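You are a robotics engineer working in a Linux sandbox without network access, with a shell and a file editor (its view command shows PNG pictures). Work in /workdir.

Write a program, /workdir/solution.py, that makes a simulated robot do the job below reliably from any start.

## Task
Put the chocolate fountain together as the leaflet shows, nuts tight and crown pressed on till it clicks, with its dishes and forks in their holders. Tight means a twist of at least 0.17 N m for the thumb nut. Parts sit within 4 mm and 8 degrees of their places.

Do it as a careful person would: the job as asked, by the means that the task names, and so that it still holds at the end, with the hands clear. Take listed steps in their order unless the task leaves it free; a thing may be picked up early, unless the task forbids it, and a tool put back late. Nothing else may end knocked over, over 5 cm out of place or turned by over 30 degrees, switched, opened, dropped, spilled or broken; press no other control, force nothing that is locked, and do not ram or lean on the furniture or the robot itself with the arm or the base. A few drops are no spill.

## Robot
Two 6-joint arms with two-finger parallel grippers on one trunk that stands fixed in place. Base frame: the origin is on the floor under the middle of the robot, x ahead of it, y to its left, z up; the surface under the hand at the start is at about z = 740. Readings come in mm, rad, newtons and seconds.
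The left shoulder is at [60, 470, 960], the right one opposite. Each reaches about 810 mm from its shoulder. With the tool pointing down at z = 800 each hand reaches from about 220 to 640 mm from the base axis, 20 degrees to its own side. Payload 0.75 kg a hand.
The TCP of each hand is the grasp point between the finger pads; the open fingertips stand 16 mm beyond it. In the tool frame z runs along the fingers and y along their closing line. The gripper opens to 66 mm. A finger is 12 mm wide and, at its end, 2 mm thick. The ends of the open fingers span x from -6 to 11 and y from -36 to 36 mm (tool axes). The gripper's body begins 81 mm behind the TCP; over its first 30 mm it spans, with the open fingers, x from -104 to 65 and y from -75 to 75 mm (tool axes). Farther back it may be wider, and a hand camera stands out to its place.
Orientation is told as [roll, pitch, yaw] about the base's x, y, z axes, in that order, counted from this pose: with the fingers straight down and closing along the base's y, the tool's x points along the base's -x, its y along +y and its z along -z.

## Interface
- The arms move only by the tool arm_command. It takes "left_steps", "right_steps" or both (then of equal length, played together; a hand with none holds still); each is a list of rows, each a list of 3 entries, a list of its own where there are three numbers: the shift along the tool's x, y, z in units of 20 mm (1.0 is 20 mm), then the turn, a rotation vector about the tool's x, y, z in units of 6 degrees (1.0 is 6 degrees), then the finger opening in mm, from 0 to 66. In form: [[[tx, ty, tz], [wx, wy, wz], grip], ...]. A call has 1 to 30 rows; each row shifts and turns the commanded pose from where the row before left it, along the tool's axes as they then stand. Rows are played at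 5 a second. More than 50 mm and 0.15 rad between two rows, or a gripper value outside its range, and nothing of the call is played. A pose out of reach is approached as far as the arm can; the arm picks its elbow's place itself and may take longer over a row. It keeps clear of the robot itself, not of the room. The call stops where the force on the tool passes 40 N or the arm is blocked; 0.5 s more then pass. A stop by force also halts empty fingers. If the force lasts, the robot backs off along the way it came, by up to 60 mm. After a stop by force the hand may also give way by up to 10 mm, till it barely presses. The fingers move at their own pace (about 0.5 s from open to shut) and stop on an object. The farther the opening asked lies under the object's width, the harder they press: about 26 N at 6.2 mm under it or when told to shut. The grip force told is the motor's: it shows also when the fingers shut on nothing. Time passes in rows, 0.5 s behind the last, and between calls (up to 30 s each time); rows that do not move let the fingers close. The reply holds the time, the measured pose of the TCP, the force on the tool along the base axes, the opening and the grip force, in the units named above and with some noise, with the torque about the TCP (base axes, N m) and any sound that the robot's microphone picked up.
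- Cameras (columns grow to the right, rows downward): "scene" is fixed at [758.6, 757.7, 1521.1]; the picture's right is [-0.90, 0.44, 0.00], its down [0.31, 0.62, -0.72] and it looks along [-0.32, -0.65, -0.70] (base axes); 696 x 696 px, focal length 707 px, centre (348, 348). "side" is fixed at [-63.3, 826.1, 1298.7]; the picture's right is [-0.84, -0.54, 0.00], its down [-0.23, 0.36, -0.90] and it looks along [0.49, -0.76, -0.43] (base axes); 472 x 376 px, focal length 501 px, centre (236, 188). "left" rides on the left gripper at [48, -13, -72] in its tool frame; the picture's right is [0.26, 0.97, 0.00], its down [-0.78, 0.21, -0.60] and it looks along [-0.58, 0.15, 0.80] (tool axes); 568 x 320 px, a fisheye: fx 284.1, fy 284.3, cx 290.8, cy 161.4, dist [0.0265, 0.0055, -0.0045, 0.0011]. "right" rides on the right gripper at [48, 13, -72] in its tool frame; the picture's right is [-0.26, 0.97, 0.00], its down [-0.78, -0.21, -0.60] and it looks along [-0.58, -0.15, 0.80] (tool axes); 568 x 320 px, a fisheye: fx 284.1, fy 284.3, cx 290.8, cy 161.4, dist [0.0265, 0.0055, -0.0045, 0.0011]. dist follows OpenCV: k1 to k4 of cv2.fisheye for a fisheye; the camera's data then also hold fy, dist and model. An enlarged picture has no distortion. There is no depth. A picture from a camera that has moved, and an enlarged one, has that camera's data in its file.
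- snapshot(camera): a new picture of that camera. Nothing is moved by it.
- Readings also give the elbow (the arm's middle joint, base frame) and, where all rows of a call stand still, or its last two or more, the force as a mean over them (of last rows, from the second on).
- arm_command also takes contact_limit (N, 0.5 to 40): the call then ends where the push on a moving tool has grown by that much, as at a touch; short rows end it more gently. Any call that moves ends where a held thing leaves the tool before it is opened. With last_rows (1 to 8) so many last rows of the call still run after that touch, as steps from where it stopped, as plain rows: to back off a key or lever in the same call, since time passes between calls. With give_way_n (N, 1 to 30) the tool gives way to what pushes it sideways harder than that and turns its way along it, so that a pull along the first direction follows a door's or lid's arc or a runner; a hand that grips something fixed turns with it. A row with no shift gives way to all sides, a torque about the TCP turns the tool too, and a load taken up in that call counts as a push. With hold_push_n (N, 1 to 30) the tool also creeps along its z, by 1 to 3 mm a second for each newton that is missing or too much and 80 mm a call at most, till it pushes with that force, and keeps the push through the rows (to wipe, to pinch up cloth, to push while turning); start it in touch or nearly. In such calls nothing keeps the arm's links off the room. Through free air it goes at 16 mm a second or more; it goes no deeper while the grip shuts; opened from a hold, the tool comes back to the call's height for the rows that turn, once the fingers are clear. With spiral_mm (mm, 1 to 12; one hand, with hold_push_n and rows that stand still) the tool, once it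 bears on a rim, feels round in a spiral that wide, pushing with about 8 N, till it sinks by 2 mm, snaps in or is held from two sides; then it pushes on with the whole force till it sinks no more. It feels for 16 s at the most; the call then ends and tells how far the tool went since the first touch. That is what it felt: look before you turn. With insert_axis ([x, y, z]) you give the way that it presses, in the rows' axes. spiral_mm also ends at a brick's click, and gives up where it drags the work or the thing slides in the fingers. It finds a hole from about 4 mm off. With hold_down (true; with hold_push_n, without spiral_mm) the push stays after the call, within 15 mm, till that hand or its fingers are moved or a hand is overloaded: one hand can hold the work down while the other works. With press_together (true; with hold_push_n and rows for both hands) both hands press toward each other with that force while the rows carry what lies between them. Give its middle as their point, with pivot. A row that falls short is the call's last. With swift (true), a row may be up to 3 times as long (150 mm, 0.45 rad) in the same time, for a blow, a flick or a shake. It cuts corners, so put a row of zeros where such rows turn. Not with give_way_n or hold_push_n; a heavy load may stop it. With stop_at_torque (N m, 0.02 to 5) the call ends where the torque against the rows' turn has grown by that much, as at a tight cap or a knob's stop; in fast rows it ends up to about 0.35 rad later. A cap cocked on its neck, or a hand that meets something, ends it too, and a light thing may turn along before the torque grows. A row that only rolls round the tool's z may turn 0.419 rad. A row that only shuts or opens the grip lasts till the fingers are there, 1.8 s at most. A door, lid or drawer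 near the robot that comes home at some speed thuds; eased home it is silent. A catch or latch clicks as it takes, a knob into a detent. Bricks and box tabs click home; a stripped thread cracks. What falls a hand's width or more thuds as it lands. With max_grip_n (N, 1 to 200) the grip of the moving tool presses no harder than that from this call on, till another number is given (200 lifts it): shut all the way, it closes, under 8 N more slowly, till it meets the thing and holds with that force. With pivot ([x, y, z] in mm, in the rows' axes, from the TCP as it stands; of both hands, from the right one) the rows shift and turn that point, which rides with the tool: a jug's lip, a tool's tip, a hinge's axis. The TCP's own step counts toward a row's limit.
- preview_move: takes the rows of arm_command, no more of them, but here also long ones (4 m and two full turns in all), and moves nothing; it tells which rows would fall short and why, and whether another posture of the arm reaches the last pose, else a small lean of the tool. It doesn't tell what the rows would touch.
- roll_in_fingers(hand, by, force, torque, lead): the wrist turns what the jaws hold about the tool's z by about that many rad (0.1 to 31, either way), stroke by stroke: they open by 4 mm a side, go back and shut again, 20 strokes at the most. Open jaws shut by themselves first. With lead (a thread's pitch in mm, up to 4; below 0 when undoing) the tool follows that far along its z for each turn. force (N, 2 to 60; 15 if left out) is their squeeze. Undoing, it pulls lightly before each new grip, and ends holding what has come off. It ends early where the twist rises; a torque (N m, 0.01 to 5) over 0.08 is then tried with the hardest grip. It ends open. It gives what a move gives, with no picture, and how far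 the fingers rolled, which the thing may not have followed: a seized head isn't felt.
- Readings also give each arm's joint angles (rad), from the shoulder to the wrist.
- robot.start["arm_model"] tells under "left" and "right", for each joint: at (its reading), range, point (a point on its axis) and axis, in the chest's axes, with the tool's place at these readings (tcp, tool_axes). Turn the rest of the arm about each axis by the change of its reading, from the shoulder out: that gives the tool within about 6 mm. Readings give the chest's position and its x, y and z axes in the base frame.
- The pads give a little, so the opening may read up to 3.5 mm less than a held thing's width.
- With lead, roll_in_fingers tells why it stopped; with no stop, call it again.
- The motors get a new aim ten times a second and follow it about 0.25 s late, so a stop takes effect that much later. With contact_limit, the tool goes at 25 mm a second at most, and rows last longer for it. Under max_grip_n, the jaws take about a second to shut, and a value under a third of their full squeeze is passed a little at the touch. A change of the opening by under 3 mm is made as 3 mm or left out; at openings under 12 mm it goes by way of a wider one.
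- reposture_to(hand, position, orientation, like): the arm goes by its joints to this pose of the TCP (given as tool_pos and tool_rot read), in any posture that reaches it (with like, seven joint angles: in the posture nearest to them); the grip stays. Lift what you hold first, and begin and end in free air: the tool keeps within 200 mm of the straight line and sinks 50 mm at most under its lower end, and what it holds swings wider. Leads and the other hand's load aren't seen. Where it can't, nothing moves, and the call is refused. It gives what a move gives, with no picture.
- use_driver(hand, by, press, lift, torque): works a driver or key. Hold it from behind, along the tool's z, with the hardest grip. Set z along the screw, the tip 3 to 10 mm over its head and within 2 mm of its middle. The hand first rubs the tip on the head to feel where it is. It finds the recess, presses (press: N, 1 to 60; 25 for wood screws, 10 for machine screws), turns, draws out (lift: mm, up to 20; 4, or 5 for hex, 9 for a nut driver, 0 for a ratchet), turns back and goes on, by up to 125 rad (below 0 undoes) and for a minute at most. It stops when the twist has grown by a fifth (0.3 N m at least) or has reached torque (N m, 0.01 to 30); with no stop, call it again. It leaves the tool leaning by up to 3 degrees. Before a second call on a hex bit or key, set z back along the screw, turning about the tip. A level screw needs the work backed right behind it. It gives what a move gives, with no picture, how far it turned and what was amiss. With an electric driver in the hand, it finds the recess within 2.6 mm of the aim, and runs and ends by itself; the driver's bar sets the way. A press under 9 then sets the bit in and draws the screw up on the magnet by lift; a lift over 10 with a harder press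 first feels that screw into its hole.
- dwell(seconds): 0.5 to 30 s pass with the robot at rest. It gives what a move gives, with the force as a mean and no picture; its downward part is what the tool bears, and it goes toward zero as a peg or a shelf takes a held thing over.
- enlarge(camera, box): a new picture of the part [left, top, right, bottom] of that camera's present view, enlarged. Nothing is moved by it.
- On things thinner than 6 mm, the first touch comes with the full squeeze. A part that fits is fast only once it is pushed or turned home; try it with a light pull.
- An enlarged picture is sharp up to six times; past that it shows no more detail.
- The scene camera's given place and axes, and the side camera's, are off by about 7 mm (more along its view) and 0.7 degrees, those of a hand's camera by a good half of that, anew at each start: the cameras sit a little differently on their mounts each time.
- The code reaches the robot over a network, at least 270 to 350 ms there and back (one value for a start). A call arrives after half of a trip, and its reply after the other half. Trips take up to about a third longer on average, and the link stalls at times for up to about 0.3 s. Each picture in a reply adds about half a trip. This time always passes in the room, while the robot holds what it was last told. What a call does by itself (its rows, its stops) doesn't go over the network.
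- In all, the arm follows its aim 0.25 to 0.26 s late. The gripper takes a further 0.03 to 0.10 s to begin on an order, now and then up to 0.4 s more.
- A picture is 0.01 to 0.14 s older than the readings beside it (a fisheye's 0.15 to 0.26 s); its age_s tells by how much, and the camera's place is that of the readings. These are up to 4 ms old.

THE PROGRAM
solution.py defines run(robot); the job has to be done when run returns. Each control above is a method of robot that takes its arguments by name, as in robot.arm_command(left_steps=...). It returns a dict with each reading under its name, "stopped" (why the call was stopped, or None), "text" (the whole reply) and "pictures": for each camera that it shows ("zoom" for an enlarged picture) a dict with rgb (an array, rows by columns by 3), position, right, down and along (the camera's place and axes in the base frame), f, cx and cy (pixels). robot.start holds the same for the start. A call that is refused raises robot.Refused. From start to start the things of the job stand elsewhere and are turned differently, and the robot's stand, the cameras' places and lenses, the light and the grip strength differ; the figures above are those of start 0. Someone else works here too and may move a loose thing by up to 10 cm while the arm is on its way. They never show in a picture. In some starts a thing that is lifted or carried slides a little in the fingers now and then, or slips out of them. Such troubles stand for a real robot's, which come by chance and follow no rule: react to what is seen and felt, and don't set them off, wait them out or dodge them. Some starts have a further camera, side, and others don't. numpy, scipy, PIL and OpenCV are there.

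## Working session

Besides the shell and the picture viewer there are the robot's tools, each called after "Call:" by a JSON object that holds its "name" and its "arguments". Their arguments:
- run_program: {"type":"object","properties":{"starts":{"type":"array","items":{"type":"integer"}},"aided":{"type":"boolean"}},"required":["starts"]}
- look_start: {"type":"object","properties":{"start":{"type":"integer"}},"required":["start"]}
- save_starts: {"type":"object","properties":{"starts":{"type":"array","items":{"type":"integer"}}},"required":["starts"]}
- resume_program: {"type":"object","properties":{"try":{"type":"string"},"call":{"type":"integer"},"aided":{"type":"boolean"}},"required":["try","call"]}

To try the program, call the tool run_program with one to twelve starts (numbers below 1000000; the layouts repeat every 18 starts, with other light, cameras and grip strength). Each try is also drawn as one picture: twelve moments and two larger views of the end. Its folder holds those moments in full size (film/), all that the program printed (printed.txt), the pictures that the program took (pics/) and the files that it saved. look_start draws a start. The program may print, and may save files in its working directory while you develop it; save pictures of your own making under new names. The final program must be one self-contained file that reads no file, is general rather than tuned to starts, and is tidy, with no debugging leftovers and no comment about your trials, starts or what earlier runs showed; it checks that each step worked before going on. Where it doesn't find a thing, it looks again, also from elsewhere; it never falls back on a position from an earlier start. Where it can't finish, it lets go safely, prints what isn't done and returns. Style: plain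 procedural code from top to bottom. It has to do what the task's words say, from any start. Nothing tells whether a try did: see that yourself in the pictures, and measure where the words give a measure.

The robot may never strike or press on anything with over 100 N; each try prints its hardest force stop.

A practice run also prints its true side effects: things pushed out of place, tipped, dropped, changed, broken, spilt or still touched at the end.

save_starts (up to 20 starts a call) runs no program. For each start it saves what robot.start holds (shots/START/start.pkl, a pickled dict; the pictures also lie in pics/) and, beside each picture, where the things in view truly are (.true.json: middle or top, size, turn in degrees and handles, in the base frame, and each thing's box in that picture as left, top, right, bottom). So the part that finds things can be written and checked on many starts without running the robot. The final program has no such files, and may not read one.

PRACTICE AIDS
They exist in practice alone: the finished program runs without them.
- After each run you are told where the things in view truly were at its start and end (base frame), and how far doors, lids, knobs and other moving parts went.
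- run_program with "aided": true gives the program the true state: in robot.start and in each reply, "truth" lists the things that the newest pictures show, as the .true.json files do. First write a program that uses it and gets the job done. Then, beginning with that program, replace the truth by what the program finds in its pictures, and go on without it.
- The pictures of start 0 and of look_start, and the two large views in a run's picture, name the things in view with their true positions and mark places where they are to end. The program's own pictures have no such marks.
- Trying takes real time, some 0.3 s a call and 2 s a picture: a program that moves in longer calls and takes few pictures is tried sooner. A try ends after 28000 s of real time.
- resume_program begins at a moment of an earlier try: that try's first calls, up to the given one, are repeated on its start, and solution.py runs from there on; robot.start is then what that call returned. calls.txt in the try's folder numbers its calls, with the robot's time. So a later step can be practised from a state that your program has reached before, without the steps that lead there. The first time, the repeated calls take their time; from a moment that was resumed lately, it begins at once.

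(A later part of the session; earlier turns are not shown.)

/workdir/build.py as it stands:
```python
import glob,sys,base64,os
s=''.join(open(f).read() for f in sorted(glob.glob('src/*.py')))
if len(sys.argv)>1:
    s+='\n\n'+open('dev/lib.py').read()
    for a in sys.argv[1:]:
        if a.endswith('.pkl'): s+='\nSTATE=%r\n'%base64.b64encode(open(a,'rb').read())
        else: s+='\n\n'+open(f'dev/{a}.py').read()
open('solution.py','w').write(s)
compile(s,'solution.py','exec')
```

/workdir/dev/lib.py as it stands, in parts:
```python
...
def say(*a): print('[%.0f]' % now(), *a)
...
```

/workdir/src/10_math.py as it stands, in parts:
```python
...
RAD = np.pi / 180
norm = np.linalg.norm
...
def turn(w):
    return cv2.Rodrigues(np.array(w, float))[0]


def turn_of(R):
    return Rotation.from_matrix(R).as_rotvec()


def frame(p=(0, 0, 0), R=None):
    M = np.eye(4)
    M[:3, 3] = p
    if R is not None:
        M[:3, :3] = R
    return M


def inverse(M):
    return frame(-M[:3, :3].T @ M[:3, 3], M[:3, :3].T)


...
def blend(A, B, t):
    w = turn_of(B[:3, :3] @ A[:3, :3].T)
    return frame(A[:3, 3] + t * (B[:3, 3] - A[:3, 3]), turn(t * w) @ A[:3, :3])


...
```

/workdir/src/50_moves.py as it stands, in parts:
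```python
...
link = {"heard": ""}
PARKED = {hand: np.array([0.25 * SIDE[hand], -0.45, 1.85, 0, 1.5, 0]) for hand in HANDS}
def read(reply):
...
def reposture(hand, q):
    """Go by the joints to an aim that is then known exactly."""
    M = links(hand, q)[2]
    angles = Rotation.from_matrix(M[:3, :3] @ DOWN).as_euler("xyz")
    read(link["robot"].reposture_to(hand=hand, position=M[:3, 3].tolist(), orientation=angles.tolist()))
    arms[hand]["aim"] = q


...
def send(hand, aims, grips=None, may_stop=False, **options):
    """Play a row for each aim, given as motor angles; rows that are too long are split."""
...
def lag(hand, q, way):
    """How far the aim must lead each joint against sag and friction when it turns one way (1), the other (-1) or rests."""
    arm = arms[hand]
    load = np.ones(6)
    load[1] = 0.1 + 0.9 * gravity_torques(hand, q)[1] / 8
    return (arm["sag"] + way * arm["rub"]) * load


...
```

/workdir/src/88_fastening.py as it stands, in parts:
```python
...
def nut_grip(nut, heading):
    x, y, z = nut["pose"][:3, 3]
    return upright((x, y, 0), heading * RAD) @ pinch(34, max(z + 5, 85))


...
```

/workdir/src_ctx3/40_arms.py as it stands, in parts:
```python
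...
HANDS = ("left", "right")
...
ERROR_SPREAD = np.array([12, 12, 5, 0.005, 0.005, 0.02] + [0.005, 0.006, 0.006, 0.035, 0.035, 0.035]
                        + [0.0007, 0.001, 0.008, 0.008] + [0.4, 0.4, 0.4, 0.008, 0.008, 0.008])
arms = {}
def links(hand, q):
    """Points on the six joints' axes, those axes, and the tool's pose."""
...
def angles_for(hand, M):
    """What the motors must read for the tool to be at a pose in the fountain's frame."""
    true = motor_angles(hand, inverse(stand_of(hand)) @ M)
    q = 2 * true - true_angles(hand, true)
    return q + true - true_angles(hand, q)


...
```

```bash
cd /workdir && cut -c1-210 runs/027_start0/printed.txt | head -150
```

```text
[72] CHECKPOINT cal call 27
[82] above bowl left o11 0.86 n291 [ 34.39 353.21  -0.37] lean [-0.06  0.19] yaw -0.89
[82] PLAN bowl left direct 1.2 [ 34.39 353.21  -0.37] [ 0.  0. 70.]
[87] close bowl left o12 0.88 n163 [ 34.68 353.64  -0.24] lean [-0.02  0.22] yaw -0.88
[90] close bowl left o13 0.91 n141 [ 34.43 353.66  -0.26] lean [0.05 0.24] yaw -0.94
[96] miss [ 0.41 -0.01 -0.42] width 3.1
[100] held bowl left o14 0.76 n117 [ 34.82 354.64  45.72] lean [ 1.13 -1.26] yaw -0.46
[107] held bowl left o15 0.80 n117 [-1.19  0.31 98.57] lean [ 0.82 -0.67] yaw -0.06
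[107] MEASURED bowl [-1.1  -0.02 27.96] [ 0.76 -0.48] True
[113] MEASURED bowl [ 0.46  0.53 23.99] [ 0.06 -0.2 ] True
[122] peck aim [0. 0.] hover [ 0.03  1.26 25.09] got [-0.42 -0.18 15.99] [-0.1 -0.8 -3.3]
[124] MEASURED bowl [ 0.57 -0.96  0.78] [-0.64  0.36] True
[131] MEASURED bowl [ 0.51 -0.62  0.13] [-0.03  0.  ] True
[131] CHECKPOINT 00 call 64
[138] above tower left o28 0.64 n355 [-195.54  354.88    0.35] lean [0.19 0.26] yaw 166.28
[138] PLAN tower left direct 1.1 [-195.54  354.88    0.35] [ 0.  0. 73.]
[145] close tower left o29 0.63 n279 [-195.91  354.24   -0.2 ] lean [0.13 0.35] yaw 166.16
[148] close tower left o30 0.67 n281 [-196.13  354.45   -0.43] lean [0.12 0.26] yaw 166.16
[158] miss [1.92 1.08 0.57] width 25.7
[161] held tower left o31 0.60 n256 [-194.19  355.65   49.9 ] lean [0.09 0.49] yaw 166.27
[161] held tower left o32 0.67 n254 [-194.81  356.34   49.73] lean [0.42 0.14] yaw 166.13
[170] held tower left o33 0.75 n252 [-2.98  2.48 92.93] lean [ 1.41 -0.89] yaw -179.88
[170] MEASURED tower [-1.62  2.27 20.73] [ 1.2  -0.67] True
[176] MEASURED tower [-0.29  1.38 18.88] [ 0.18 -0.38] True
[185] peck aim [0. 0.] hover [-0.88 -0.39 20.21] got [ 1.27 -0.86 16.05] [ 3.1 -1.8  0.6]
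[192] peck aim [0. 0.] hover [ 0.74 -1.62 22.96] got [ 0.56 -0.87 13.25] [ 1.2 -2.1 -1.2]
[194] MEASURED tower [-0.41 -0.01  0.11] [-0.07  0.08] True
[201] MEASURED tower [-0.43  0.02  0.15] [0.05 0.06] True
[201] CHECKPOINT 01 call 105
[207] above nut left o46 0.83 n136 [-206.65  215.15   -0.88] lean [-0.12  0.06] yaw 0.00
[207] PLAN nut left direct 4.9 [-206.65  215.15   -0.88] [ 0. 56. 84.]
[214] close nut left o47 0.86 n196 [-206.33  215.12   -0.49] lean [-0.18 -0.04] yaw -0.00
[217] close nut left o48 0.88 n225 [-206.78  214.93   -0.38] lean [-0.04 -0.1 ] yaw -0.00
[224] miss [-0.44 -1.27 -0.12] width 23.3
[227] held nut left o49 0.91 n185 [-206.67  214.14   49.11] lean [-0.29 -0.31] yaw 0.00
[239] held nut left o50 0.86 n184 [ -0.63  57.22 107.14] lean [-0.07 -0.81] yaw -135.26
[239] MEASURED nut [ 0.21  1.15 22.83] [ 0.16 -0.42] True
[245] MEASURED nut [-0.53  1.62 12.23] [ 0.03 -0.19] True
[251] peck aim [0. 0.] hover [ 0.11  0.42 11.04] got [0.02 0.56 0.29] [ 0.6 -0.1 -1.4]
[252] MEASURED nut [ 0.47 -0.05 -0.12] [-0.32  0.15] True
[259] MEASURED nut [ 0.43  0.   -0.09] [-0.53  0.02] True
[267] screw nut left o63 0.87 n196 [-0.43 56.05 83.94] lean [-0.45  0.03] yaw -134.93
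[275] stroke 1 [-0.12  0.56 -3.52] w 23.8 lag -1.8 tz -0.00 [-0.21 -0.17  0.16] [(843.0, 122.0)] 
[280] stroke 2 [-1.02  0.26 -3.23] w 23.5 lag -7.4 tz 0.07 [-0.14 -0.31  0.14] [(843.0, 77.0)] 
[285] stroke 3 [-0.9   0.55 -1.42] w 24.0 lag 1.7 tz 0.02 [-0.21 -0.15  0.12] [(843.0, 32.0)] 
[290] stroke 4 [-1.38  0.37 -1.93] w 23.5 lag -5.3 tz 0.08 [-0.19 -0.17  0.06] [(842.0, -12.0)] 
[295] stroke 5 [-2.06 -0.34 -0.52] w 24.0 lag -6.1 tz 0.08 [-0.24 -0.26  0.13] [(842.0, -58.0)] 
[300] stroke 6 [-2.22  0.01 -0.43] w 23.5 lag -3.8 tz -0.00 [-0.13  0.03  0.02] [(842.0, -102.0)] 
[301] screw nut left o64 0.89 n200 [-1.54 57.24 83.85] lean [-0.01 -0.04] yaw 0.00
[308] stroke 7 [-0.85 -0.14  0.98] w 24.0 lag -4.7 tz -0.02 [-0.08  0.    0.05] [(842.0, -148.0)] 
[313] stroke 8 [-0.76  1.68 -1.87] w 23.5 lag -10.2 tz 0.02 [-0.12 -0.11  0.07] [(842.0, 168.0)] 
[318] stroke 9 [-1.69 -0.22 -0.84] w 24.0 lag -7.0 tz 0.00 [-0.24 -0.15  0.15] [(842.0, 122.0)] 
[323] stroke 10 [-1.95 -0.83 -0.34] w 23.5 lag -6.2 tz 0.04 [-0.23 -0.15  0.11] [(842.0, 79.0)] 
[328] stroke 11 [-1.85 -0.75  0.17] w 24.0 lag -4.5 tz 0.05 [-0.13 -0.2   0.1 ] [(842.0, 33.0)] 
[332] stroke 12 [-1.96  0.36 -1.46] w 23.5 lag -7.6 tz -0.00 [-0.01 -0.07  0.05] [(841.0, -12.0)] 
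[335] screw nut left o65 0.92 n180 [-3.2  58.59 82.91] lean [-0.01 -0.05] yaw 0.00
[342] stroke 13 [-0.42 -0.46  0.8 ] w 24.0 lag -2.4 tz 0.01 [-0.2  -0.13  0.12] [(841.0, -57.0)] 
[347] stroke 14 [ 0.32  0.77 -1.64] w 23.5 lag 2.2 tz -0.03 [-0.11  0.06  0.03] [(841.0, -102.0)] 
[352] stroke 15 [-0.72 -0.31 -0.13] w 24.0 lag 1.5 tz 0.02 [-0.22 -0.15  0.12] [(841.0, -147.0)] 
[357] stroke 16 [-1.25  0.6  -2.26] w 23.5 lag -5.1 tz 0.05 [-0.27 -0.16  0.11] [(841.0, 168.0)] 
[362] stroke 17 [-2.26 -0.64 -1.64] w 24.0 lag -3.3 tz 0.00 [-0.23 -0.12  0.13] [(841.0, 123.0)] 
[366] stroke 18 [-2.78 -1.57 -0.63] w 23.5 lag -1.9 tz 0.08 [-0.05 -0.08 -0.03] [(841.0, 78.0)] 
[368] screw nut left o66 0.91 n175 [-5.16 59.14 82.03] lean [ 0.02 -0.03] yaw 0.00
[376] stroke 19 [-0.53  0.48 -1.47] w 24.0 lag -3.4 tz 0.02 [-0.15 -0.19  0.13] [(841.0, 32.0)] 
[381] stroke 20 [-1.47 -0.91 -1.06] w 23.5 lag 0.5 tz -0.03 [-0.14  0.03  0.05] [(840.0, -11.0)] 
[386] stroke 21 [-2.69 -2.34  0.14] w 24.0 lag -3.3 tz 0.01 [-0.16 -0.07  0.07] [(840.0, -58.0)] 
[390] stroke 22 [-2.68 -1.15 -1.48] w 23.5 lag 2.1 tz -0.02 [-0.22 -0.12  0.15] [(840.0, -103.0)] 
[396] stroke 23 [-2.93 -1.62 -1.48] w 24.0 lag -3.4 tz 0.06 [-0.06 -0.08 -0.01] [(840.0, -149.0)] 
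[400] stroke 24 [-3.79 -1.49 -2.19] w 23.5 lag -0.1 tz -0.00 [-0.05 -0.12  0.09] [(840.0, 167.0)] 
[403] screw nut left o67 0.93 n162 [-7.89 60.28 81.42] lean [-0.01 -0.01] yaw -0.00
[410] stroke 25 [-0.28 -0.73 -0.98] w 23.8 lag 1.6 tz 0.04 [-0.15 -0.09  0.05] [(840.0, 122.0)] 
[415] stroke 26 [-1.26 -0.71 -1.68] w 23.5 lag 0.8 tz -0.04 [-0.08  0.12 -0.01] [(840.0, 79.0)] 
[420] stroke 27 [-2.04 -1.07 -1.4 ] w 24.0 lag 4.0 tz 0.01 [-0.21 -0.13  0.12] [(840.0, 33.0)] 
[425] stroke 28 [-3.21 -1.93 -2.49] w 23.5 lag 0.8 tz 0.06 [-0.21 -0.17  0.09] [(839.0, -12.0)] 
[429] stroke 29 [-3.69 -2.55 -0.98] w 23.5 lag -2.8 tz 0.07 [-0.12 -0.17  0.05] [(839.0, -59.0)] 
[434] stroke 30 [-3.67 -1.81 -1.6 ] w 23.5 lag 0.7 tz 0.01 [-0.17 -0.14  0.12] [(839.0, -104.0)] 
[436] screw nut left o68 0.90 n144 [-10.39  61.33  80.34] lean [-0.01 -0.01] yaw -0.00
[444] stroke 31 [-1.13 -0.56 -2.04] w 23.8 lag -1.9 tz -0.04 [-0.1   0.1   0.01] [(839.0, -149.0)] 
[448] stroke 32 [-1.62  0.67 -3.27] w 23.5 lag -6.1 tz 0.10 [-0.18 -0.14  0.01] [(839.0, 169.0)] 
[453] stroke 33 [-3.2  -1.34 -2.76] w 24.0 lag -0.7 tz 0.03 [-0.2  -0.11  0.09] [(839.0, 124.0)] 
[458] stroke 34 [-3.24 -1.58 -2.76] w 23.5 lag -3.0 tz 0.02 [-0.21 -0.14  0.12] [(839.0, 78.0)] 
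[463] stroke 35 [-4.46 -2.06 -3.97] w 23.8 lag -4.0 tz 0.14 [-0.26 -0.28  0.07] [(838.0, 33.0)] 
[468] stroke 36 [-5.18 -2.11 -4.9 ] w 23.3 lag 7.1 tz 0.04 [-0.21 -0.06  0.04] [(838.0, -13.0)] 
[470] screw nut left o69 0.93 n102 [-13.95  62.68  79.46] lean [-0.02  0.03] yaw 0.00
[477] stroke 37 [-1.75 -1.2  -2.94] w 24.0 lag -2.1 tz 0.06 [-0.21 -0.1   0.04] [(838.0, -58.0)] 
[482] stroke 38 [-2.33 -1.61 -3.25] w 23.3 lag 1.4 tz 0.03 [-0.24 -0.01  0.03] [(838.0, -101.0)] 
[487] stroke 39 [-3.41 -2.6  -3.85] w 23.8 lag -2.9 tz 0.07 [-0.24 -0.19  0.1 ] [(838.0, -146.0)] 
[492] stroke 40 [-3.87 -1.1  -5.99] w 23.3 lag 1.2 tz -0.00 [ 0.05  0.02 -0.02] [(838.0, 170.0)] 
[497] stroke 41 [-5.3  -2.51 -6.09] w 23.8 lag 0.3 tz 0.04 [-0.11 -0.12  0.06] [(838.0, 126.0)] 
[502] stroke 42 [-6.25 -4.16 -4.78] w 23.1 lag 6.0 tz 0.05 [-0.19 -0.09  0.05] [(838.0, 84.0)] 
[504] screw nut left o70 0.87 n73 [-17.63  64.84  78.84] lean [-0.02 -0.02] yaw -0.00
[512] stroke 43 [-2.62 -2.74 -4.59] w 24.0 lag 0.4 tz 0.01 [-0.22 -0.1   0.11] [(838.0, 39.0)] 
[516] stroke 44 [-3.75 -4.5  -3.37] w 23.1 lag 1.8 tz 0.07 [-0.21 -0.2   0.09] [(837.0, -7.0)] 
[521] stroke 45 [-3.9  -3.22 -4.41] w 23.8 lag -0.5 tz 0.03 [-0.07  0.06 -0.06] [(837.0, -52.0)] 
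[526] stroke 46 [-3.98 -3.79 -4.9 ] w 23.1 lag 3.6 tz 0.07 [-0.2  -0.16  0.07] [(837.0, -98.0)] 
[531] stroke 47 [-4.42 -2.9  -6.02] w 23.3 lag 0.8 tz -0.02 [-0.18 -0.07  0.11] [(837.0, -131.0)] 
[536] stroke 48 [-5.44 -3.36 -5.73] w 23.3 lag 9.0 tz -0.06 [-0.04  0.17 -0.02] [(837.0, -164.0)] 
[538] screw nut left o71 0.94 n31 [-20.89  67.22  78.65] lean [0.01 0.01] yaw -0.00
[546] stroke 49 [-1.45 -3.78 -3.19] w 23.3 lag 20.2 tz -0.21 [ 0.08 -0.06  0.27] [(837.0, 175.0)] 
[550] stroke 50 [-2.11 -4.9  -3.5 ] w 23.3 lag 18.4 tz -0.12 [-0.04 -0.12  0.23] [(837.0, 169.0)] 
[555] stroke 51 [-1.4  -2.46 -4.73] w 23.5 lag 7.5 tz -0.12 [-0.18 -0.07  0.23] [(837.0, 169.0)] 
[561] stroke 52 [-2.3  -4.4  -3.91] w 23.3 lag 13.1 tz -0.22 [0.01 0.14 0.17] [(837.0, 169.0)] 
[566] stroke 53 [-3.72 -7.77 -5.68] w 22.9 lag 15.7 tz -0.13 [-0.14 -0.11  0.26] [(837.0, 168.0)] 
[571] stroke 54 [-3.07 -4.95 -5.02] w 23.3 lag 13.9 tz -0.09 [-0.05 -0.05  0.15] [(837.0, 168.0)] 
[583] BASE 0.1290547445126179 817 [-2.23  0.08  0.  ] lean [-0. -0.] yaw -0.74
[583] measure bowl scene o72 0.09 n213 [ 0.13 -1.03 70.66] lean [0.26 0.24] yaw 0.15
[583] measure bowl side o73 0.20 n194 [ 0.92 -0.   69.65] lean [ 0.13 -0.2 ] yaw 0.15
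[583] MEASURED bowl [0. 0. 0.] [-0.03  0.  ] False
[583] measure tower scene o74 0.08 n365 [-0.69 -0.02 73.25] lean [0.42 0.01] yaw 179.50
[583] measure tower side o75 0.18 n165 [-0.04  0.38 72.8 ] lean [-0.27 -0.02] yaw -179.89
[583] MEASURED tower [0. 0. 0.] [0.05 0.06] False
[583] CHECKPOINT 02 call 229
[593] above nut left o76 0.83 n169 [-218.61  165.46   -4.39] lean [-39.77   0.19] yaw 0.02
[593] PLAN nut left relay 10.5 [-218.61  165.46   -4.39] [-180.   30.    1.]
[607] close nut left o77 0.86 n169 [-218.46  165.88   -4.09] lean [-39.98   0.03] yaw 0.02
[610] close nut left o78 0.85 n197 [-218.44  165.95   -4.12] lean [-39.94   0.01] yaw 0.02
[619] miss [ 0.55 -1.47 -1.45] width 23.3
[622] held nut left o79 0.78 n165 [-217.44  162.74   38.66] lean [-39.85  -0.76] yaw 0.09
[633] held nut left o80 0.88 n165 [-178.09   29.13   38.21] lean [0.09 0.76] yaw 179.80
[644] PLAN nut right direct 4.9 [-178.42   28.05    0.  ] [  0. -56.  84.]
[662] close nut right o81 0.90 n197 [-179.18   28.23    0.18] lean [-0.12  0.1 ] yaw 179.99
[665] close nut right o82 0.90 n227 [-178.95   28.12   -0.05] lean [-0.18  0.15] yaw 179.99
[671] miss [-0.09 -0.27 -0.44] width 23.3
[674] held nut right o83 0.89 n193 [-179.01   29.96   56.15] lean [-0.2  -0.52] yaw -179.89
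[682] held nut right o84 0.82 n195 [ -1.23 -55.42 106.28] lean [-0.17  0.66] yaw -119.69
[682] MEASURED nut [-0.78  0.9  22.76] [0.28 0.51] True
[687] MEASURED nut [ 0.24 -0.13 13.74] [-0.2   0.18] True
[696] peck aim [0. 0.] hover [ 0.74  0.11 11.03] got [1.76 1.21 1.65] [ 3.8  1.9 -0.6]
[698] measure nut side o92 0.35 n40 [  2.   -53.77  84.58] lean [-1.02 -0.3 ] yaw -119.84
[698] measure nut right o93 0.57 n106 [  2.19 -53.69  84.14] lean [-1.02 -0.33] yaw -119.84
[698] MEASURED nut [2.46 2.4  0.45] [-0.78 -0.17] True
[702] measure nut side o95 0.29 n37 [  1.8  -53.52  84.64] lean [-0.86  0.45] yaw -119.95
[702] MEASURED nut [1.43 2.34 0.57] [-0.75 -0.34] True
[709] measure nut scene o97 0.09 n66 [  2.28 -53.41  84.02] lean [-0.74  0.01] yaw -119.94
[709] measure nut side o98 0.19 n56 [  1.98 -53.2   84.34] lean [-0.76  0.02] yaw -119.94
[709] measure nut right o99 0.17 n134 [  2.45 -53.46  84.77] lean [-0.47 -0.27] yaw -119.94
[709] MEASURED nut [1.43 2.34 0.57] [-0.75 -0.34] False
[716] screw nut right o100 0.21 n230 [ -0.63 -55.78  84.58] lean [-0.75 -0.34] yaw -119.94
[724] stroke 1 [1.05 1.05 0.91] w 16.5 lag -3.1 tz -0.05 [-0.07  0.01  0.05] [(835.0, -52.0), (837.0, 168.0)] 
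[728] stroke 2 [0.74 2.06 0.52] w 16.1 lag 0.5 tz -0.04 [-0.1  -0.01  0.02] [(835.0, -55.0), (837.0, 169.0)] 
[733] stroke 3 [0.49 1.88 0.6 ] w 16.3 lag -3.7 tz 0.00 [-0.09  0.11  0.04] [(835.0, -55.0), (837.0, 169.0)] 
[737] stroke 4 [-0.09  1.88  0.21] w 16.1 lag -4.0 tz -0.05 [ 0.04 -0.09  0.02] [(835.0, -55.0), (837.0, 169.0)] 
[742] stroke 5 [1.01 2.22 0.71] w 16.1 lag -6.3 tz -0.10 [ 0.02 -0.16  0.02] [(835.0, -55.0), (837.0, 169.0)] 
[746] stroke 6 [ 1.67  3.64 -0.58] w 15.6 lag -0.7 tz -0.05 [-0.16  0.01  0.02] [(835.0, -55.0), (837.0, 169.0)] 
[748] screw nut right o101 0.17 n222 [  2.52 -54.62  84.48] lean [-0.75 -0.34] yaw -119.94
[755] stroke 7 [ 1.13  3.28 -0.58] w 15.4 lag -10.2 tz -0.03 [-0.16  0.05  0.03] [(835.0, -55.0), (837.0, 169.0)] 
[759] stroke 8 [0.62 2.56 0.61] w 16.5 lag -6.4 tz -0.02 [-0.03  0.06  0.05] [(835.0, -55.0), (837.0, 169.0)] 
[764] stroke 9 [0.96 2.78 0.2 ] w 16.5 lag -6.0 tz -0.02 [-0.08  0.07  0.05] [(835.0, -55.0), (837.0, 169.0)] 
[768] stroke 10 [ 0.28  2.97 -0.19] w 16.5 lag -8.2 tz -0.04 [ 0.02 -0.07  0.01] [(835.0, -55.0), (837.0, 169.0)] 
[773] stroke 11 [ 0.75  3.46 -0.68] w 16.3 lag -9.9 tz -0.02 [ 0.01 -0.12 -0.05] [(835.0, -56.0), (837.0, 169.0)] 
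```

View /workdir/runs/027_start0/film.png

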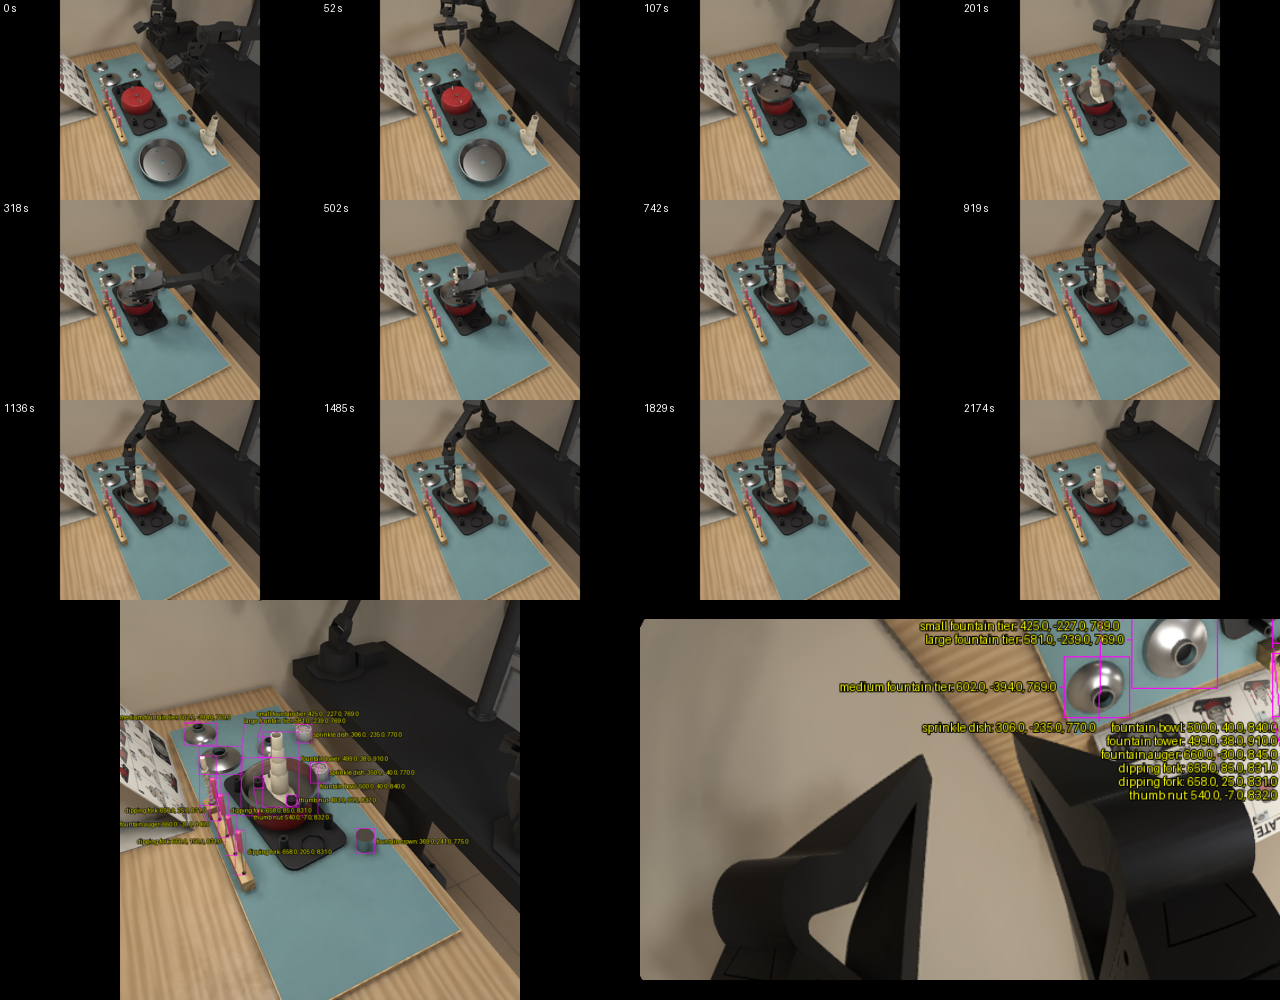

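```bash
cd /workdir && grep -n "TEXT\|TROUBLE\|While" runs/027_start0/printed.txt | cut -c1-260 | head -20; grep "stroke" runs/027_start0/printed.txt | sed -n '66,330p' | cut -c1-70 | awk 'NR%6==0' 
```

```text
292:[1396] TROUBLE the right nut does not get tight
447:[2106] TROUBLE the right nut does not get tight
448:While clearing the right hand: the right arm did not get to its goal
449:While clearing the right hand: the right arm did not get to its goal
450:While clearing the right hand: the right arm did not get to its goal
451:[2129] TROUBLE the right arm did not get to its goal
452:While clearing the right hand: the right arm did not get to its goal
453:[2141] TROUBLE the right arm did not get to its goal
454:While clearing the right hand: the right arm did not get to its goal
455:[2154] TROUBLE the right arm did not get to its goal
456:While clearing the right hand: the right arm did not get to its goal
457:[2167] TROUBLE the right arm did not get to its goal
458:While clearing the right hand: the right arm did not get to its goal
[804] stroke 17 [ 0.68  3.84 -1.09] w 16.1 lag -9.9 tz -0.06 [-0.17  0
[834] stroke 23 [0.22 3.33 0.1 ] w 16.1 lag -24.2 tz 0.02 [ 0.04 -0.08
[865] stroke 29 [ 0.12  5.14 -0.6 ] w 16.1 lag -23.6 tz 0.05 [-0.06  0
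[897] stroke 35 [-0.2   5.68  0.2 ] w 15.8 lag -22.0 tz 0.01 [-0.07  0
[928] stroke 41 [-0.31  5.09 -1.8 ] w 15.8 lag -24.8 tz 0.01 [-0.06  0
[959] stroke 47 [ 0.05  6.46 -0.31] w 15.8 lag -23.4 tz 0.02 [-0.03  0
[990] stroke 53 [-0.78  5.53 -1.22] w 15.8 lag -24.3 tz 0.01 [-0.05  0
[1021] stroke 59 [-2.13  6.39 -1.23] w 15.8 lag -24.7 tz 0.03 [ 0.03  
[1052] stroke 65 [-1.1   5.31 -0.43] w 16.3 lag -17.7 tz -0.01 [-0.06 
[1083] stroke 71 [-2.32  7.13  0.97] w 16.3 lag -22.6 tz -0.01 [-0.08 
[1114] stroke 77 [-2.29  8.   -0.14] w 16.3 lag -28.8 tz 0.03 [-0.04  
[1145] stroke 83 [-3.24  8.29 -0.42] w 16.5 lag -31.1 tz 0.01 [-0.01  
[1175] stroke 89 [-2.24  8.19  0.27] w 16.5 lag -25.6 tz 0.00 [-0.04  
[1206] stroke 95 [-2.71  8.3   0.06] w 16.5 lag -35.3 tz 0.02 [-0.09  
[1236] stroke 101 [-4.85  7.68 -0.56] w 15.4 lag -26.5 tz 0.01 [ 0.06 
[1267] stroke 107 [-3.16  8.64 -0.16] w 15.6 lag -20.0 tz -0.01 [-0.06
[1297] stroke 113 [-5.23  8.97  0.82] w 15.6 lag -27.7 tz -0.00 [ 0.1 
[1328] stroke 119 [-4.99  9.45  0.14] w 15.6 lag -23.3 tz -0.03 [-0.05
[1359] stroke 125 [-5.33  9.4   0.42] w 15.6 lag -23.2 tz 0.02 [-0.08 
[1390] stroke 131 [-5.83 10.02  0.02] w 15.6 lag -21.4 tz 0.04 [-0.04 
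[1441] stroke 5 [-0.08  5.64  4.68] w 15.6 lag -33.3 tz 0.00 [-0.09  0
[1472] stroke 11 [-0.33  5.86  5.79] w 15.6 lag -34.2 tz -0.03 [ 0.   
[1503] stroke 17 [0.56 5.33 3.39] w 15.6 lag -35.0 tz -0.01 [-0.04 -0.
[1534] stroke 23 [1.72 6.76 4.51] w 15.6 lag -38.4 tz 0.02 [-0.06  0.1
[1564] stroke 29 [2.33 8.02 5.91] w 15.6 lag -47.1 tz -0.06 [-0.06  0.
[1595] stroke 35 [2.97 7.47 5.22] w 15.6 lag -47.1 tz -0.00 [-0.06  0.
[1626] stroke 41 [4.24 8.86 4.34] w 15.6 lag -49.6 tz 0.04 [-0.01  0.1
[1657] stroke 47 [4.81 8.38 3.74] w 15.6 lag -60.7 tz -0.01 [-0.04  0.
[1688] stroke 53 [5.65 8.6  5.47] w 15.6 lag -62.8 tz 0.03 [-0.01  0.1
[1719] stroke 59 [4.71 8.87 2.76] w 15.6 lag -62.2 tz 0.03 [-0.04  0.1
[1750] stroke 65 [6.03 9.77 4.78] w 15.6 lag -62.9 tz -0.01 [-0.07  0.
[1781] stroke 71 [6.65 9.97 3.5 ] w 15.6 lag -68.6 tz 0.01 [-0.03  0.0
[1812] stroke 77 [7.17 9.7  3.2 ] w 15.6 lag -76.2 tz -0.06 [-0.03 -0.
[1842] stroke 83 [ 8.59 11.29  4.21] w 15.6 lag -77.5 tz 0.02 [-0.04  
[1874] stroke 89 [ 8.58 10.21  0.71] w 15.6 lag -79.0 tz 0.00 [-0.07  
[1905] stroke 95 [ 9.46 11.46  3.63] w 15.6 lag -86.9 tz -0.04 [ 0.   
[1936] stroke 101 [10.   11.22  2.04] w 15.6 lag -82.3 tz 0.01 [-0.04 
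[1967] stroke 107 [10.6  11.52  0.35] w 15.6 lag -92.8 tz 0.03 [0.   0
[2000] stroke 113 [11.51 13.09  4.07] w 15.6 lag -92.9 tz -0.01 [-0.07
[2033] stroke 119 [12.82 12.8   3.28] w 15.6 lag -105.5 tz 0.02 [ 0.08
[2067] stroke 125 [11.76 13.45  3.69] w 15.6 lag -106.3 tz -0.00 [-0.0
[2100] stroke 131 [12.42 13.44  2.42] w 15.6 lag -111.9 tz -0.02 [-0.0
```

```bash
cd /workdir && sed -n '140,150p;225,232p' runs/027_start0/calls.txt | cut -c1-200; python3 - <<'E'
import pickle,numpy as np
np.set_printoptions(suppress=True,precision=4,linewidth=200)
for t in ('cal','00','01','02'):
    a=pickle.load(open(f'runs/027_start0/cp_{t}.pkl','rb'))[0]
    for h in a: print(t,h,a[h]['sag'],a[h]['rub'])
E
```

```text
140 267.2 s arm_command
141 267.6 s enlarge
142 269.9 s arm_command
143 275.0 s arm_command
144 279.9 s arm_command
145 284.8 s arm_command
146 289.7 s arm_command
147 294.6 s arm_command
148 299.5 s arm_command
149 300.7 s arm_command
150 301.1 s enlarge
225 583.9 s enlarge
226 584.6 s enlarge
227 585.2 s enlarge
228 585.9 s enlarge
229 586.5 s enlarge
230 593.3 s arm_command
231 593.7 s enlarge
232 607.4 s arm_command
cal left [-0.0011 -0.0272 -0.0063  0.0002 -0.0012 -0.0021] [0.003  0.0224 0.0078 0.003  0.003  0.003 ]
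cal right [ 0.0006 -0.0298 -0.0021  0.     -0.0022 -0.0004] [0.003  0.0209 0.0041 0.003  0.003  0.003 ]
00 left [ 0.0007 -0.028  -0.0091 -0.0012  0.0009  0.    ] [0.003  0.0198 0.0086 0.003  0.003  0.003 ]
00 right [ 0.0006 -0.0298 -0.0021  0.     -0.0022 -0.0004] [0.003  0.0209 0.0041 0.003  0.003  0.003 ]
01 left [ 0.0016 -0.0229 -0.0132 -0.0033  0.0015  0.0014] [0.003  0.02   0.0056 0.003  0.003  0.003 ]
01 right [ 0.0006 -0.0298 -0.0021  0.     -0.0022 -0.0004] [0.003  0.0209 0.0041 0.003  0.003  0.003 ]
02 left [ 0.0074 -0.0197 -0.0205 -0.0062  0.0106  0.006 ] [0.003 0.018 0.003 0.003 0.003 0.003]
02 right [ 0.0006 -0.0298 -0.0021  0.     -0.0022 -0.0004] [0.003  0.0209 0.0041 0.003  0.003  0.003 ]
```

```bash
cd /workdir && cat > dev/d7.py <<'E'
def main(robot):
    link["robot"] = robot
    to_mat = frame((-515, -30, -752))
    for hand in HANDS:
        arms[hand] = {"stand": to_mat, "errors": np.zeros(len(ERROR_SPREAD)), "cov": np.diag(ERROR_SPREAD ** 2), "grip": 66.0, "holds": None,
                      "sag": np.array([0, -0.026, -0.012, 0, 0, 0]), "rub": np.array([0.003, 0.021, 0.011, 0.003, 0.003, 0.003])}
    read(robot.start)
    for h in HANDS: reposture(h, PARKED[h])
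    h='left'
    def cmd(rows): read(robot.arm_command(left_steps=rows))
    Z=[[0,0,0],[0,0,0],66]
    def show(t): cmd([Z]*3); say(t, (arms[h]['q']-PARKED[h])*1000)
    def wig():
        cmd([[[0,0,0],[0,0,1],66],[[0,0,0],[0,0,-1],66]])
    wig();show('base')
    for v in (0.004,0.0004):
        reposture(h,PARKED[h])
        for k in range(1 if v>.001 else 6): cmd([[[0,0,0],[0,0,v],66]]*30)
        wig();show('roll %g expect %.1f'%(v,v*30*104.7*(1 if v>.001 else 6)))
    reposture(h,PARKED[h])
    loop=[[[1,0,0],[0,0,0],66],[[0,1,0],[0,0,0],66],[[-1,0,0],[0,0,0],66],[[0,-1,0],[0,0,0],66]]
    cmd(loop);show('loop0')
    for k in range(20): cmd(loop)
    show('loop20')
    reposture(h,PARKED[h])
    loop=[[[0,0,0],[1,0,1],66]]*3+[[[0,0,0],[-1,0,-1],66]]*3
    cmd(loop);show('rot0')
    for k in range(20): cmd(loop)
    show('rot20')
    reposture(h,PARKED[h])
    M=links(h,PARKED[h])[2]
    rs=np.random.RandomState(0)
    qs=[PARKED[h]+rs.randn(6)*[.01,.02,.02,.04,.04,.04] for k in range(6)]+[PARKED[h]+[0,.04,.03,0,0,0],PARKED[h]]
    send(h,qs);show('mix0')
    for k in range(20): send(h,qs)
    show('mix20')
E
python3 build.py d7
```

```text
(no output)
```

Call:
{"name": "run_program", "arguments": {"starts": [0], "aided": true}}

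```text
start 0: the program ran to its end; ended at 215 s after 89 calls; force stops 0; side effects: none; picture: runs/028_start0/film.png
truly, at the start (base frame, mm): fountain bowl middle [549.0, 384.0, 770.0], turned 89.0 degrees; fountain tower middle [319.0, 385.0, 837.0], turned -104.0 degrees; fountain auger middle [660.0, -30.0, 845.0], turned -90.0 degrees; large fountain tier middle [581.0, -239.0, 769.0], turned -93.0 degrees; medium fountain tier middle [602.0, -394.0, 769.0], turned -155.0 degrees; small fountain tier middle [425.0, -227.0, 769.0], turned 113.0 degrees; sprinkle dish middle [350.0, -40.0, 770.0], turned -90.0 degrees; sprinkle dish middle [306.0, -235.0, 770.0], turned 94.0 degrees; dipping fork middle [658.0, 208.0, 831.0], turned -90.0 degrees; dipping fork middle [660.0, 150.0, 831.0], turned -90.0 degrees; dipping fork middle [658.0, 88.0, 831.0], turned -90.0 degrees; dipping fork middle [659.0, 28.0, 831.0], turned -90.0 degrees; thumb nut middle [292.0, 195.0, 753.0], turned 79.0 degrees; thumb nut middle [308.0, 245.0, 759.0], turned -57.0 degrees; fountain crown middle [369.0, 241.0, 775.0], turned -37.0 degrees; fountain base middle [515.0, 30.0, 798.0], turned -90.0 degrees
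truly, at the end (base frame, mm): fountain bowl middle [549.0, 384.0, 770.0], turned 89.0 degrees; fountain tower middle [319.0, 385.0, 837.0], turned -104.0 degrees; fountain auger middle [660.0, -30.0, 845.0], turned -90.0 degrees; large fountain tier middle [581.0, -239.0, 769.0], turned -93.0 degrees; medium fountain tier middle [602.0, -394.0, 769.0], turned -155.0 degrees; small fountain tier middle [425.0, -227.0, 769.0], turned 113.0 degrees; sprinkle dish middle [350.0, -40.0, 770.0], turned -90.0 degrees; sprinkle dish middle [306.0, -235.0, 770.0], turned 94.0 degrees; dipping fork middle [658.0, 208.0, 831.0], turned -90.0 degrees; dipping fork middle [660.0, 150.0, 831.0], turned -90.0 degrees; dipping fork middle [658.0, 88.0, 831.0], turned -90.0 degrees; dipping fork middle [659.0, 28.0, 831.0], turned -90.0 degrees; thumb nut middle [292.0, 195.0, 753.0], turned 79.0 degrees; thumb nut middle [308.0, 245.0, 759.0], turned -57.0 degrees; fountain crown middle [369.0, 241.0, 775.0], turned -37.0 degrees
[7] base [-1.95 20.14  2.17  0.48  2.28  6.85]
[18] roll 0.004 expect 12.6 [-3.32 17.08  4.26  1.23  0.23 12.29]
[63] roll 0.0004 expect 7.5 [ 1.61 12.25  2.95 -1.35  3.4  10.44]
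[67] loop0 [ 4.2  -0.1   8.66 -3.74  2.04  3.37]
[102] loop20 [ 5.44 -0.31  9.18 -3.79  3.73  3.61]
[107] rot0 [ 4.76 23.38 -0.79 -3.39  3.01  1.95]
[150] rot20 [-1.15 20.01  2.07  0.25  1.51 -1.14]
[155] mix0 [ 1.78 23.74  7.96 -0.36  8.89  1.77]
[214] mix20 [ 4.08 19.66 14.18  3.2   8.74  3.81]
```

```bash
cd /workdir && cat > dev/d7.py <<'E'
def main(robot):
    link["robot"] = robot
    to_mat = frame((-515, -30, -752))
    for hand in HANDS:
        arms[hand] = {"stand": to_mat, "errors": np.zeros(len(ERROR_SPREAD)), "cov": np.diag(ERROR_SPREAD ** 2), "grip": 66.0, "holds": None,
                      "sag": np.array([0, -0.026, -0.012, 0, 0, 0]), "rub": np.array([0.003, 0.021, 0.011, 0.003, 0.003, 0.003])}
    read(robot.start)
    for h in HANDS: reposture(h, PARKED[h])
    h='left'
    nut={'pose':frame((0,56,170))}
    arc=[angles_for(h,nut_grip(nut,x)) for x in np.linspace(-67,-113,7)]
    def rows_of(aims,grips,dec=None):
        rows=[];here=links(h,aims[-1])[2]
        for q,g in zip(aims,grips):
            goal,start=links(h,q)[2],here
            step=inverse(start)@goal
            count = int(max(norm(step[:3, 3]) / 49, norm(turn_of(step[:3, :3])) / 0.147)) + 1
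            for k in range(count):
                there = blend(start, goal, (k + 1) / count)
                step=inverse(here)@there
                t,w=step[:3,3]/20,turn_of(step[:3,:3])/(6*RAD)
                if dec: t,w=np.round(t,dec),np.round(w,dec)
                here=here@frame(t*20,turn(w*6*RAD))
                rows.append([t.tolist(),w.tolist(),float(g)])
        left=inverse(links(h,aims[-1])[2])@here
        say('rows',len(rows),'loop rest',left[:3,3]*1000,turn_of(left[:3,:3])*1e6,'(um, urad)')
        return rows
    path=arc[::-1]+arc[:1]+arc
    ways=np.clip(np.diff(np.vstack([arc[-1],path]),axis=0)/[0.0006,0.0012,0.0015,0.002,0.002,0.002],-1,1)
    lagged=[q+lag(h,q,w) for q,w in zip(path,ways)]+[path[-1]+lag(h,path[-1],0)]
    for name,aims,grips,dec in (('lag+grip',lagged,[31]*8+[16]*8,None),('pure',path,[31]*15,None),('lag round3',lagged,[31]*16,3)):
        reposture(h,aims[-1])
        rows=rows_of(aims,grips,dec)
        E=[]
        for k in range(40):
            r=read(robot.arm_command(left_steps=rows))
            d=inverse(links(h,arc[-1])[2])@links(h,arms[h]['q'])[2]
            E.append(np.append(d[:3,3],turn_of(d[:3,:3])*1000))
        E=np.array(E);say(name,'mean',E[:5].mean(0),'slope',np.polyfit(np.arange(39),E[1:],1)[0],'sd',np.diff(E,axis=0).std(0))
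        print(r['text'][-300:] if name=='pure' else '')
E
python3 build.py d7
```

```text
(no output)
```

Call:
{"name": "run_program", "arguments": {"starts": [0]}}

```text
start 0: the program ran to its end; ended at 536 s after 125 calls; force stops 0; side effects: none; picture: runs/029_start0/film.png
truly, at the start (base frame, mm): fountain bowl middle [549.0, 384.0, 770.0], turned 89.0 degrees; fountain tower middle [319.0, 385.0, 837.0], turned -104.0 degrees; fountain auger middle [660.0, -30.0, 845.0], turned -90.0 degrees; large fountain tier middle [581.0, -239.0, 769.0], turned -93.0 degrees; medium fountain tier middle [602.0, -394.0, 769.0], turned -155.0 degrees; small fountain tier middle [425.0, -227.0, 769.0], turned 113.0 degrees; sprinkle dish middle [350.0, -40.0, 770.0], turned -90.0 degrees; sprinkle dish middle [306.0, -235.0, 770.0], turned 94.0 degrees; dipping fork middle [658.0, 208.0, 831.0], turned -90.0 degrees; dipping fork middle [660.0, 150.0, 831.0], turned -90.0 degrees; dipping fork middle [658.0, 88.0, 831.0], turned -90.0 degrees; dipping fork middle [659.0, 28.0, 831.0], turned -90.0 degrees; thumb nut middle [292.0, 195.0, 753.0], turned 79.0 degrees; thumb nut middle [308.0, 245.0, 759.0], turned -57.0 degrees; fountain crown middle [369.0, 241.0, 775.0], turned -37.0 degrees; fountain base middle [515.0, 30.0, 798.0], turned -90.0 degrees
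truly, at the end (base frame, mm): fountain bowl middle [549.0, 384.0, 770.0], turned 89.0 degrees; fountain tower middle [319.0, 385.0, 837.0], turned -104.0 degrees; fountain auger middle [660.0, -30.0, 845.0], turned -90.0 degrees; large fountain tier middle [581.0, -239.0, 769.0], turned -93.0 degrees; medium fountain tier middle [602.0, -394.0, 769.0], turned -155.0 degrees; small fountain tier middle [425.0, -227.0, 769.0], turned 113.0 degrees; sprinkle dish middle [350.0, -40.0, 770.0], turned -90.0 degrees; sprinkle dish middle [306.0, -235.0, 770.0], turned 94.0 degrees; dipping fork middle [658.0, 208.0, 831.0], turned -90.0 degrees; dipping fork middle [660.0, 150.0, 831.0], turned -90.0 degrees; dipping fork middle [658.0, 88.0, 831.0], turned -90.0 degrees; dipping fork middle [659.0, 28.0, 831.0], turned -90.0 degrees; thumb nut middle [292.0, 195.0, 753.0], turned 79.0 degrees; thumb nut middle [308.0, 245.0, 759.0], turned -57.0 degrees; fountain crown middle [369.0, 241.0, 775.0], turned -37.0 degrees; fountain base middle [515.0, 30.0, 798.0], turned -90.0 degrees
[7] rows 16 loop rest [0. 0. 0.] [0. 0. 0.] (um, urad)
[212] lag+grip mean [ -5.92   1.23  -9.43 -18.26   1.48  10.62] slope [-0.    0.23 -0.02 -0.22 -0.24  0.19] sd [1.51 0.9  1.9  4.68 2.45 3.54]

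[213] rows 15 loop rest [0. 0. 0.] [-0. -0. -0.] (um, urad)
[370] pure mean [  4.92  -2.08   6.9   11.09  10.65 -15.28] slope [ 0.12 -0.06 -0.07  0.03  0.06 -0.04] sd [0.53 0.64 0.56 3.77 2.84 2.72]
h: 66.0
right_grip_force: 0.1
right_joint angles: [-0.251, -0.442, 0.0, 1.854, 0.002, 1.503, -0.007]
right_elbow: [-12.0, -452.1, 1256.8]
left joints allow a turn about the tool's z of: [1.571, -4.538]
chest position: [0.1, -0.1, 959.9]
chest axes: [[1.0, 0.0, 0.0], [0.0, 1.0, 0.0], [0.0, 0.0, 1.0]]
[372] rows 16 loop rest [-0.6  -2.98 -8.04] [-45.04   7.17 -25.95] (um, urad)
[536] lag round3 mean [ -6.15   1.33 -10.07 -17.02   2.07  11.29] slope [-0.07  0.27 -0.14 -0.11  0.16  0.41] sd [1.67 1.06 2.14 3.07 2.34 4.6 ]
```

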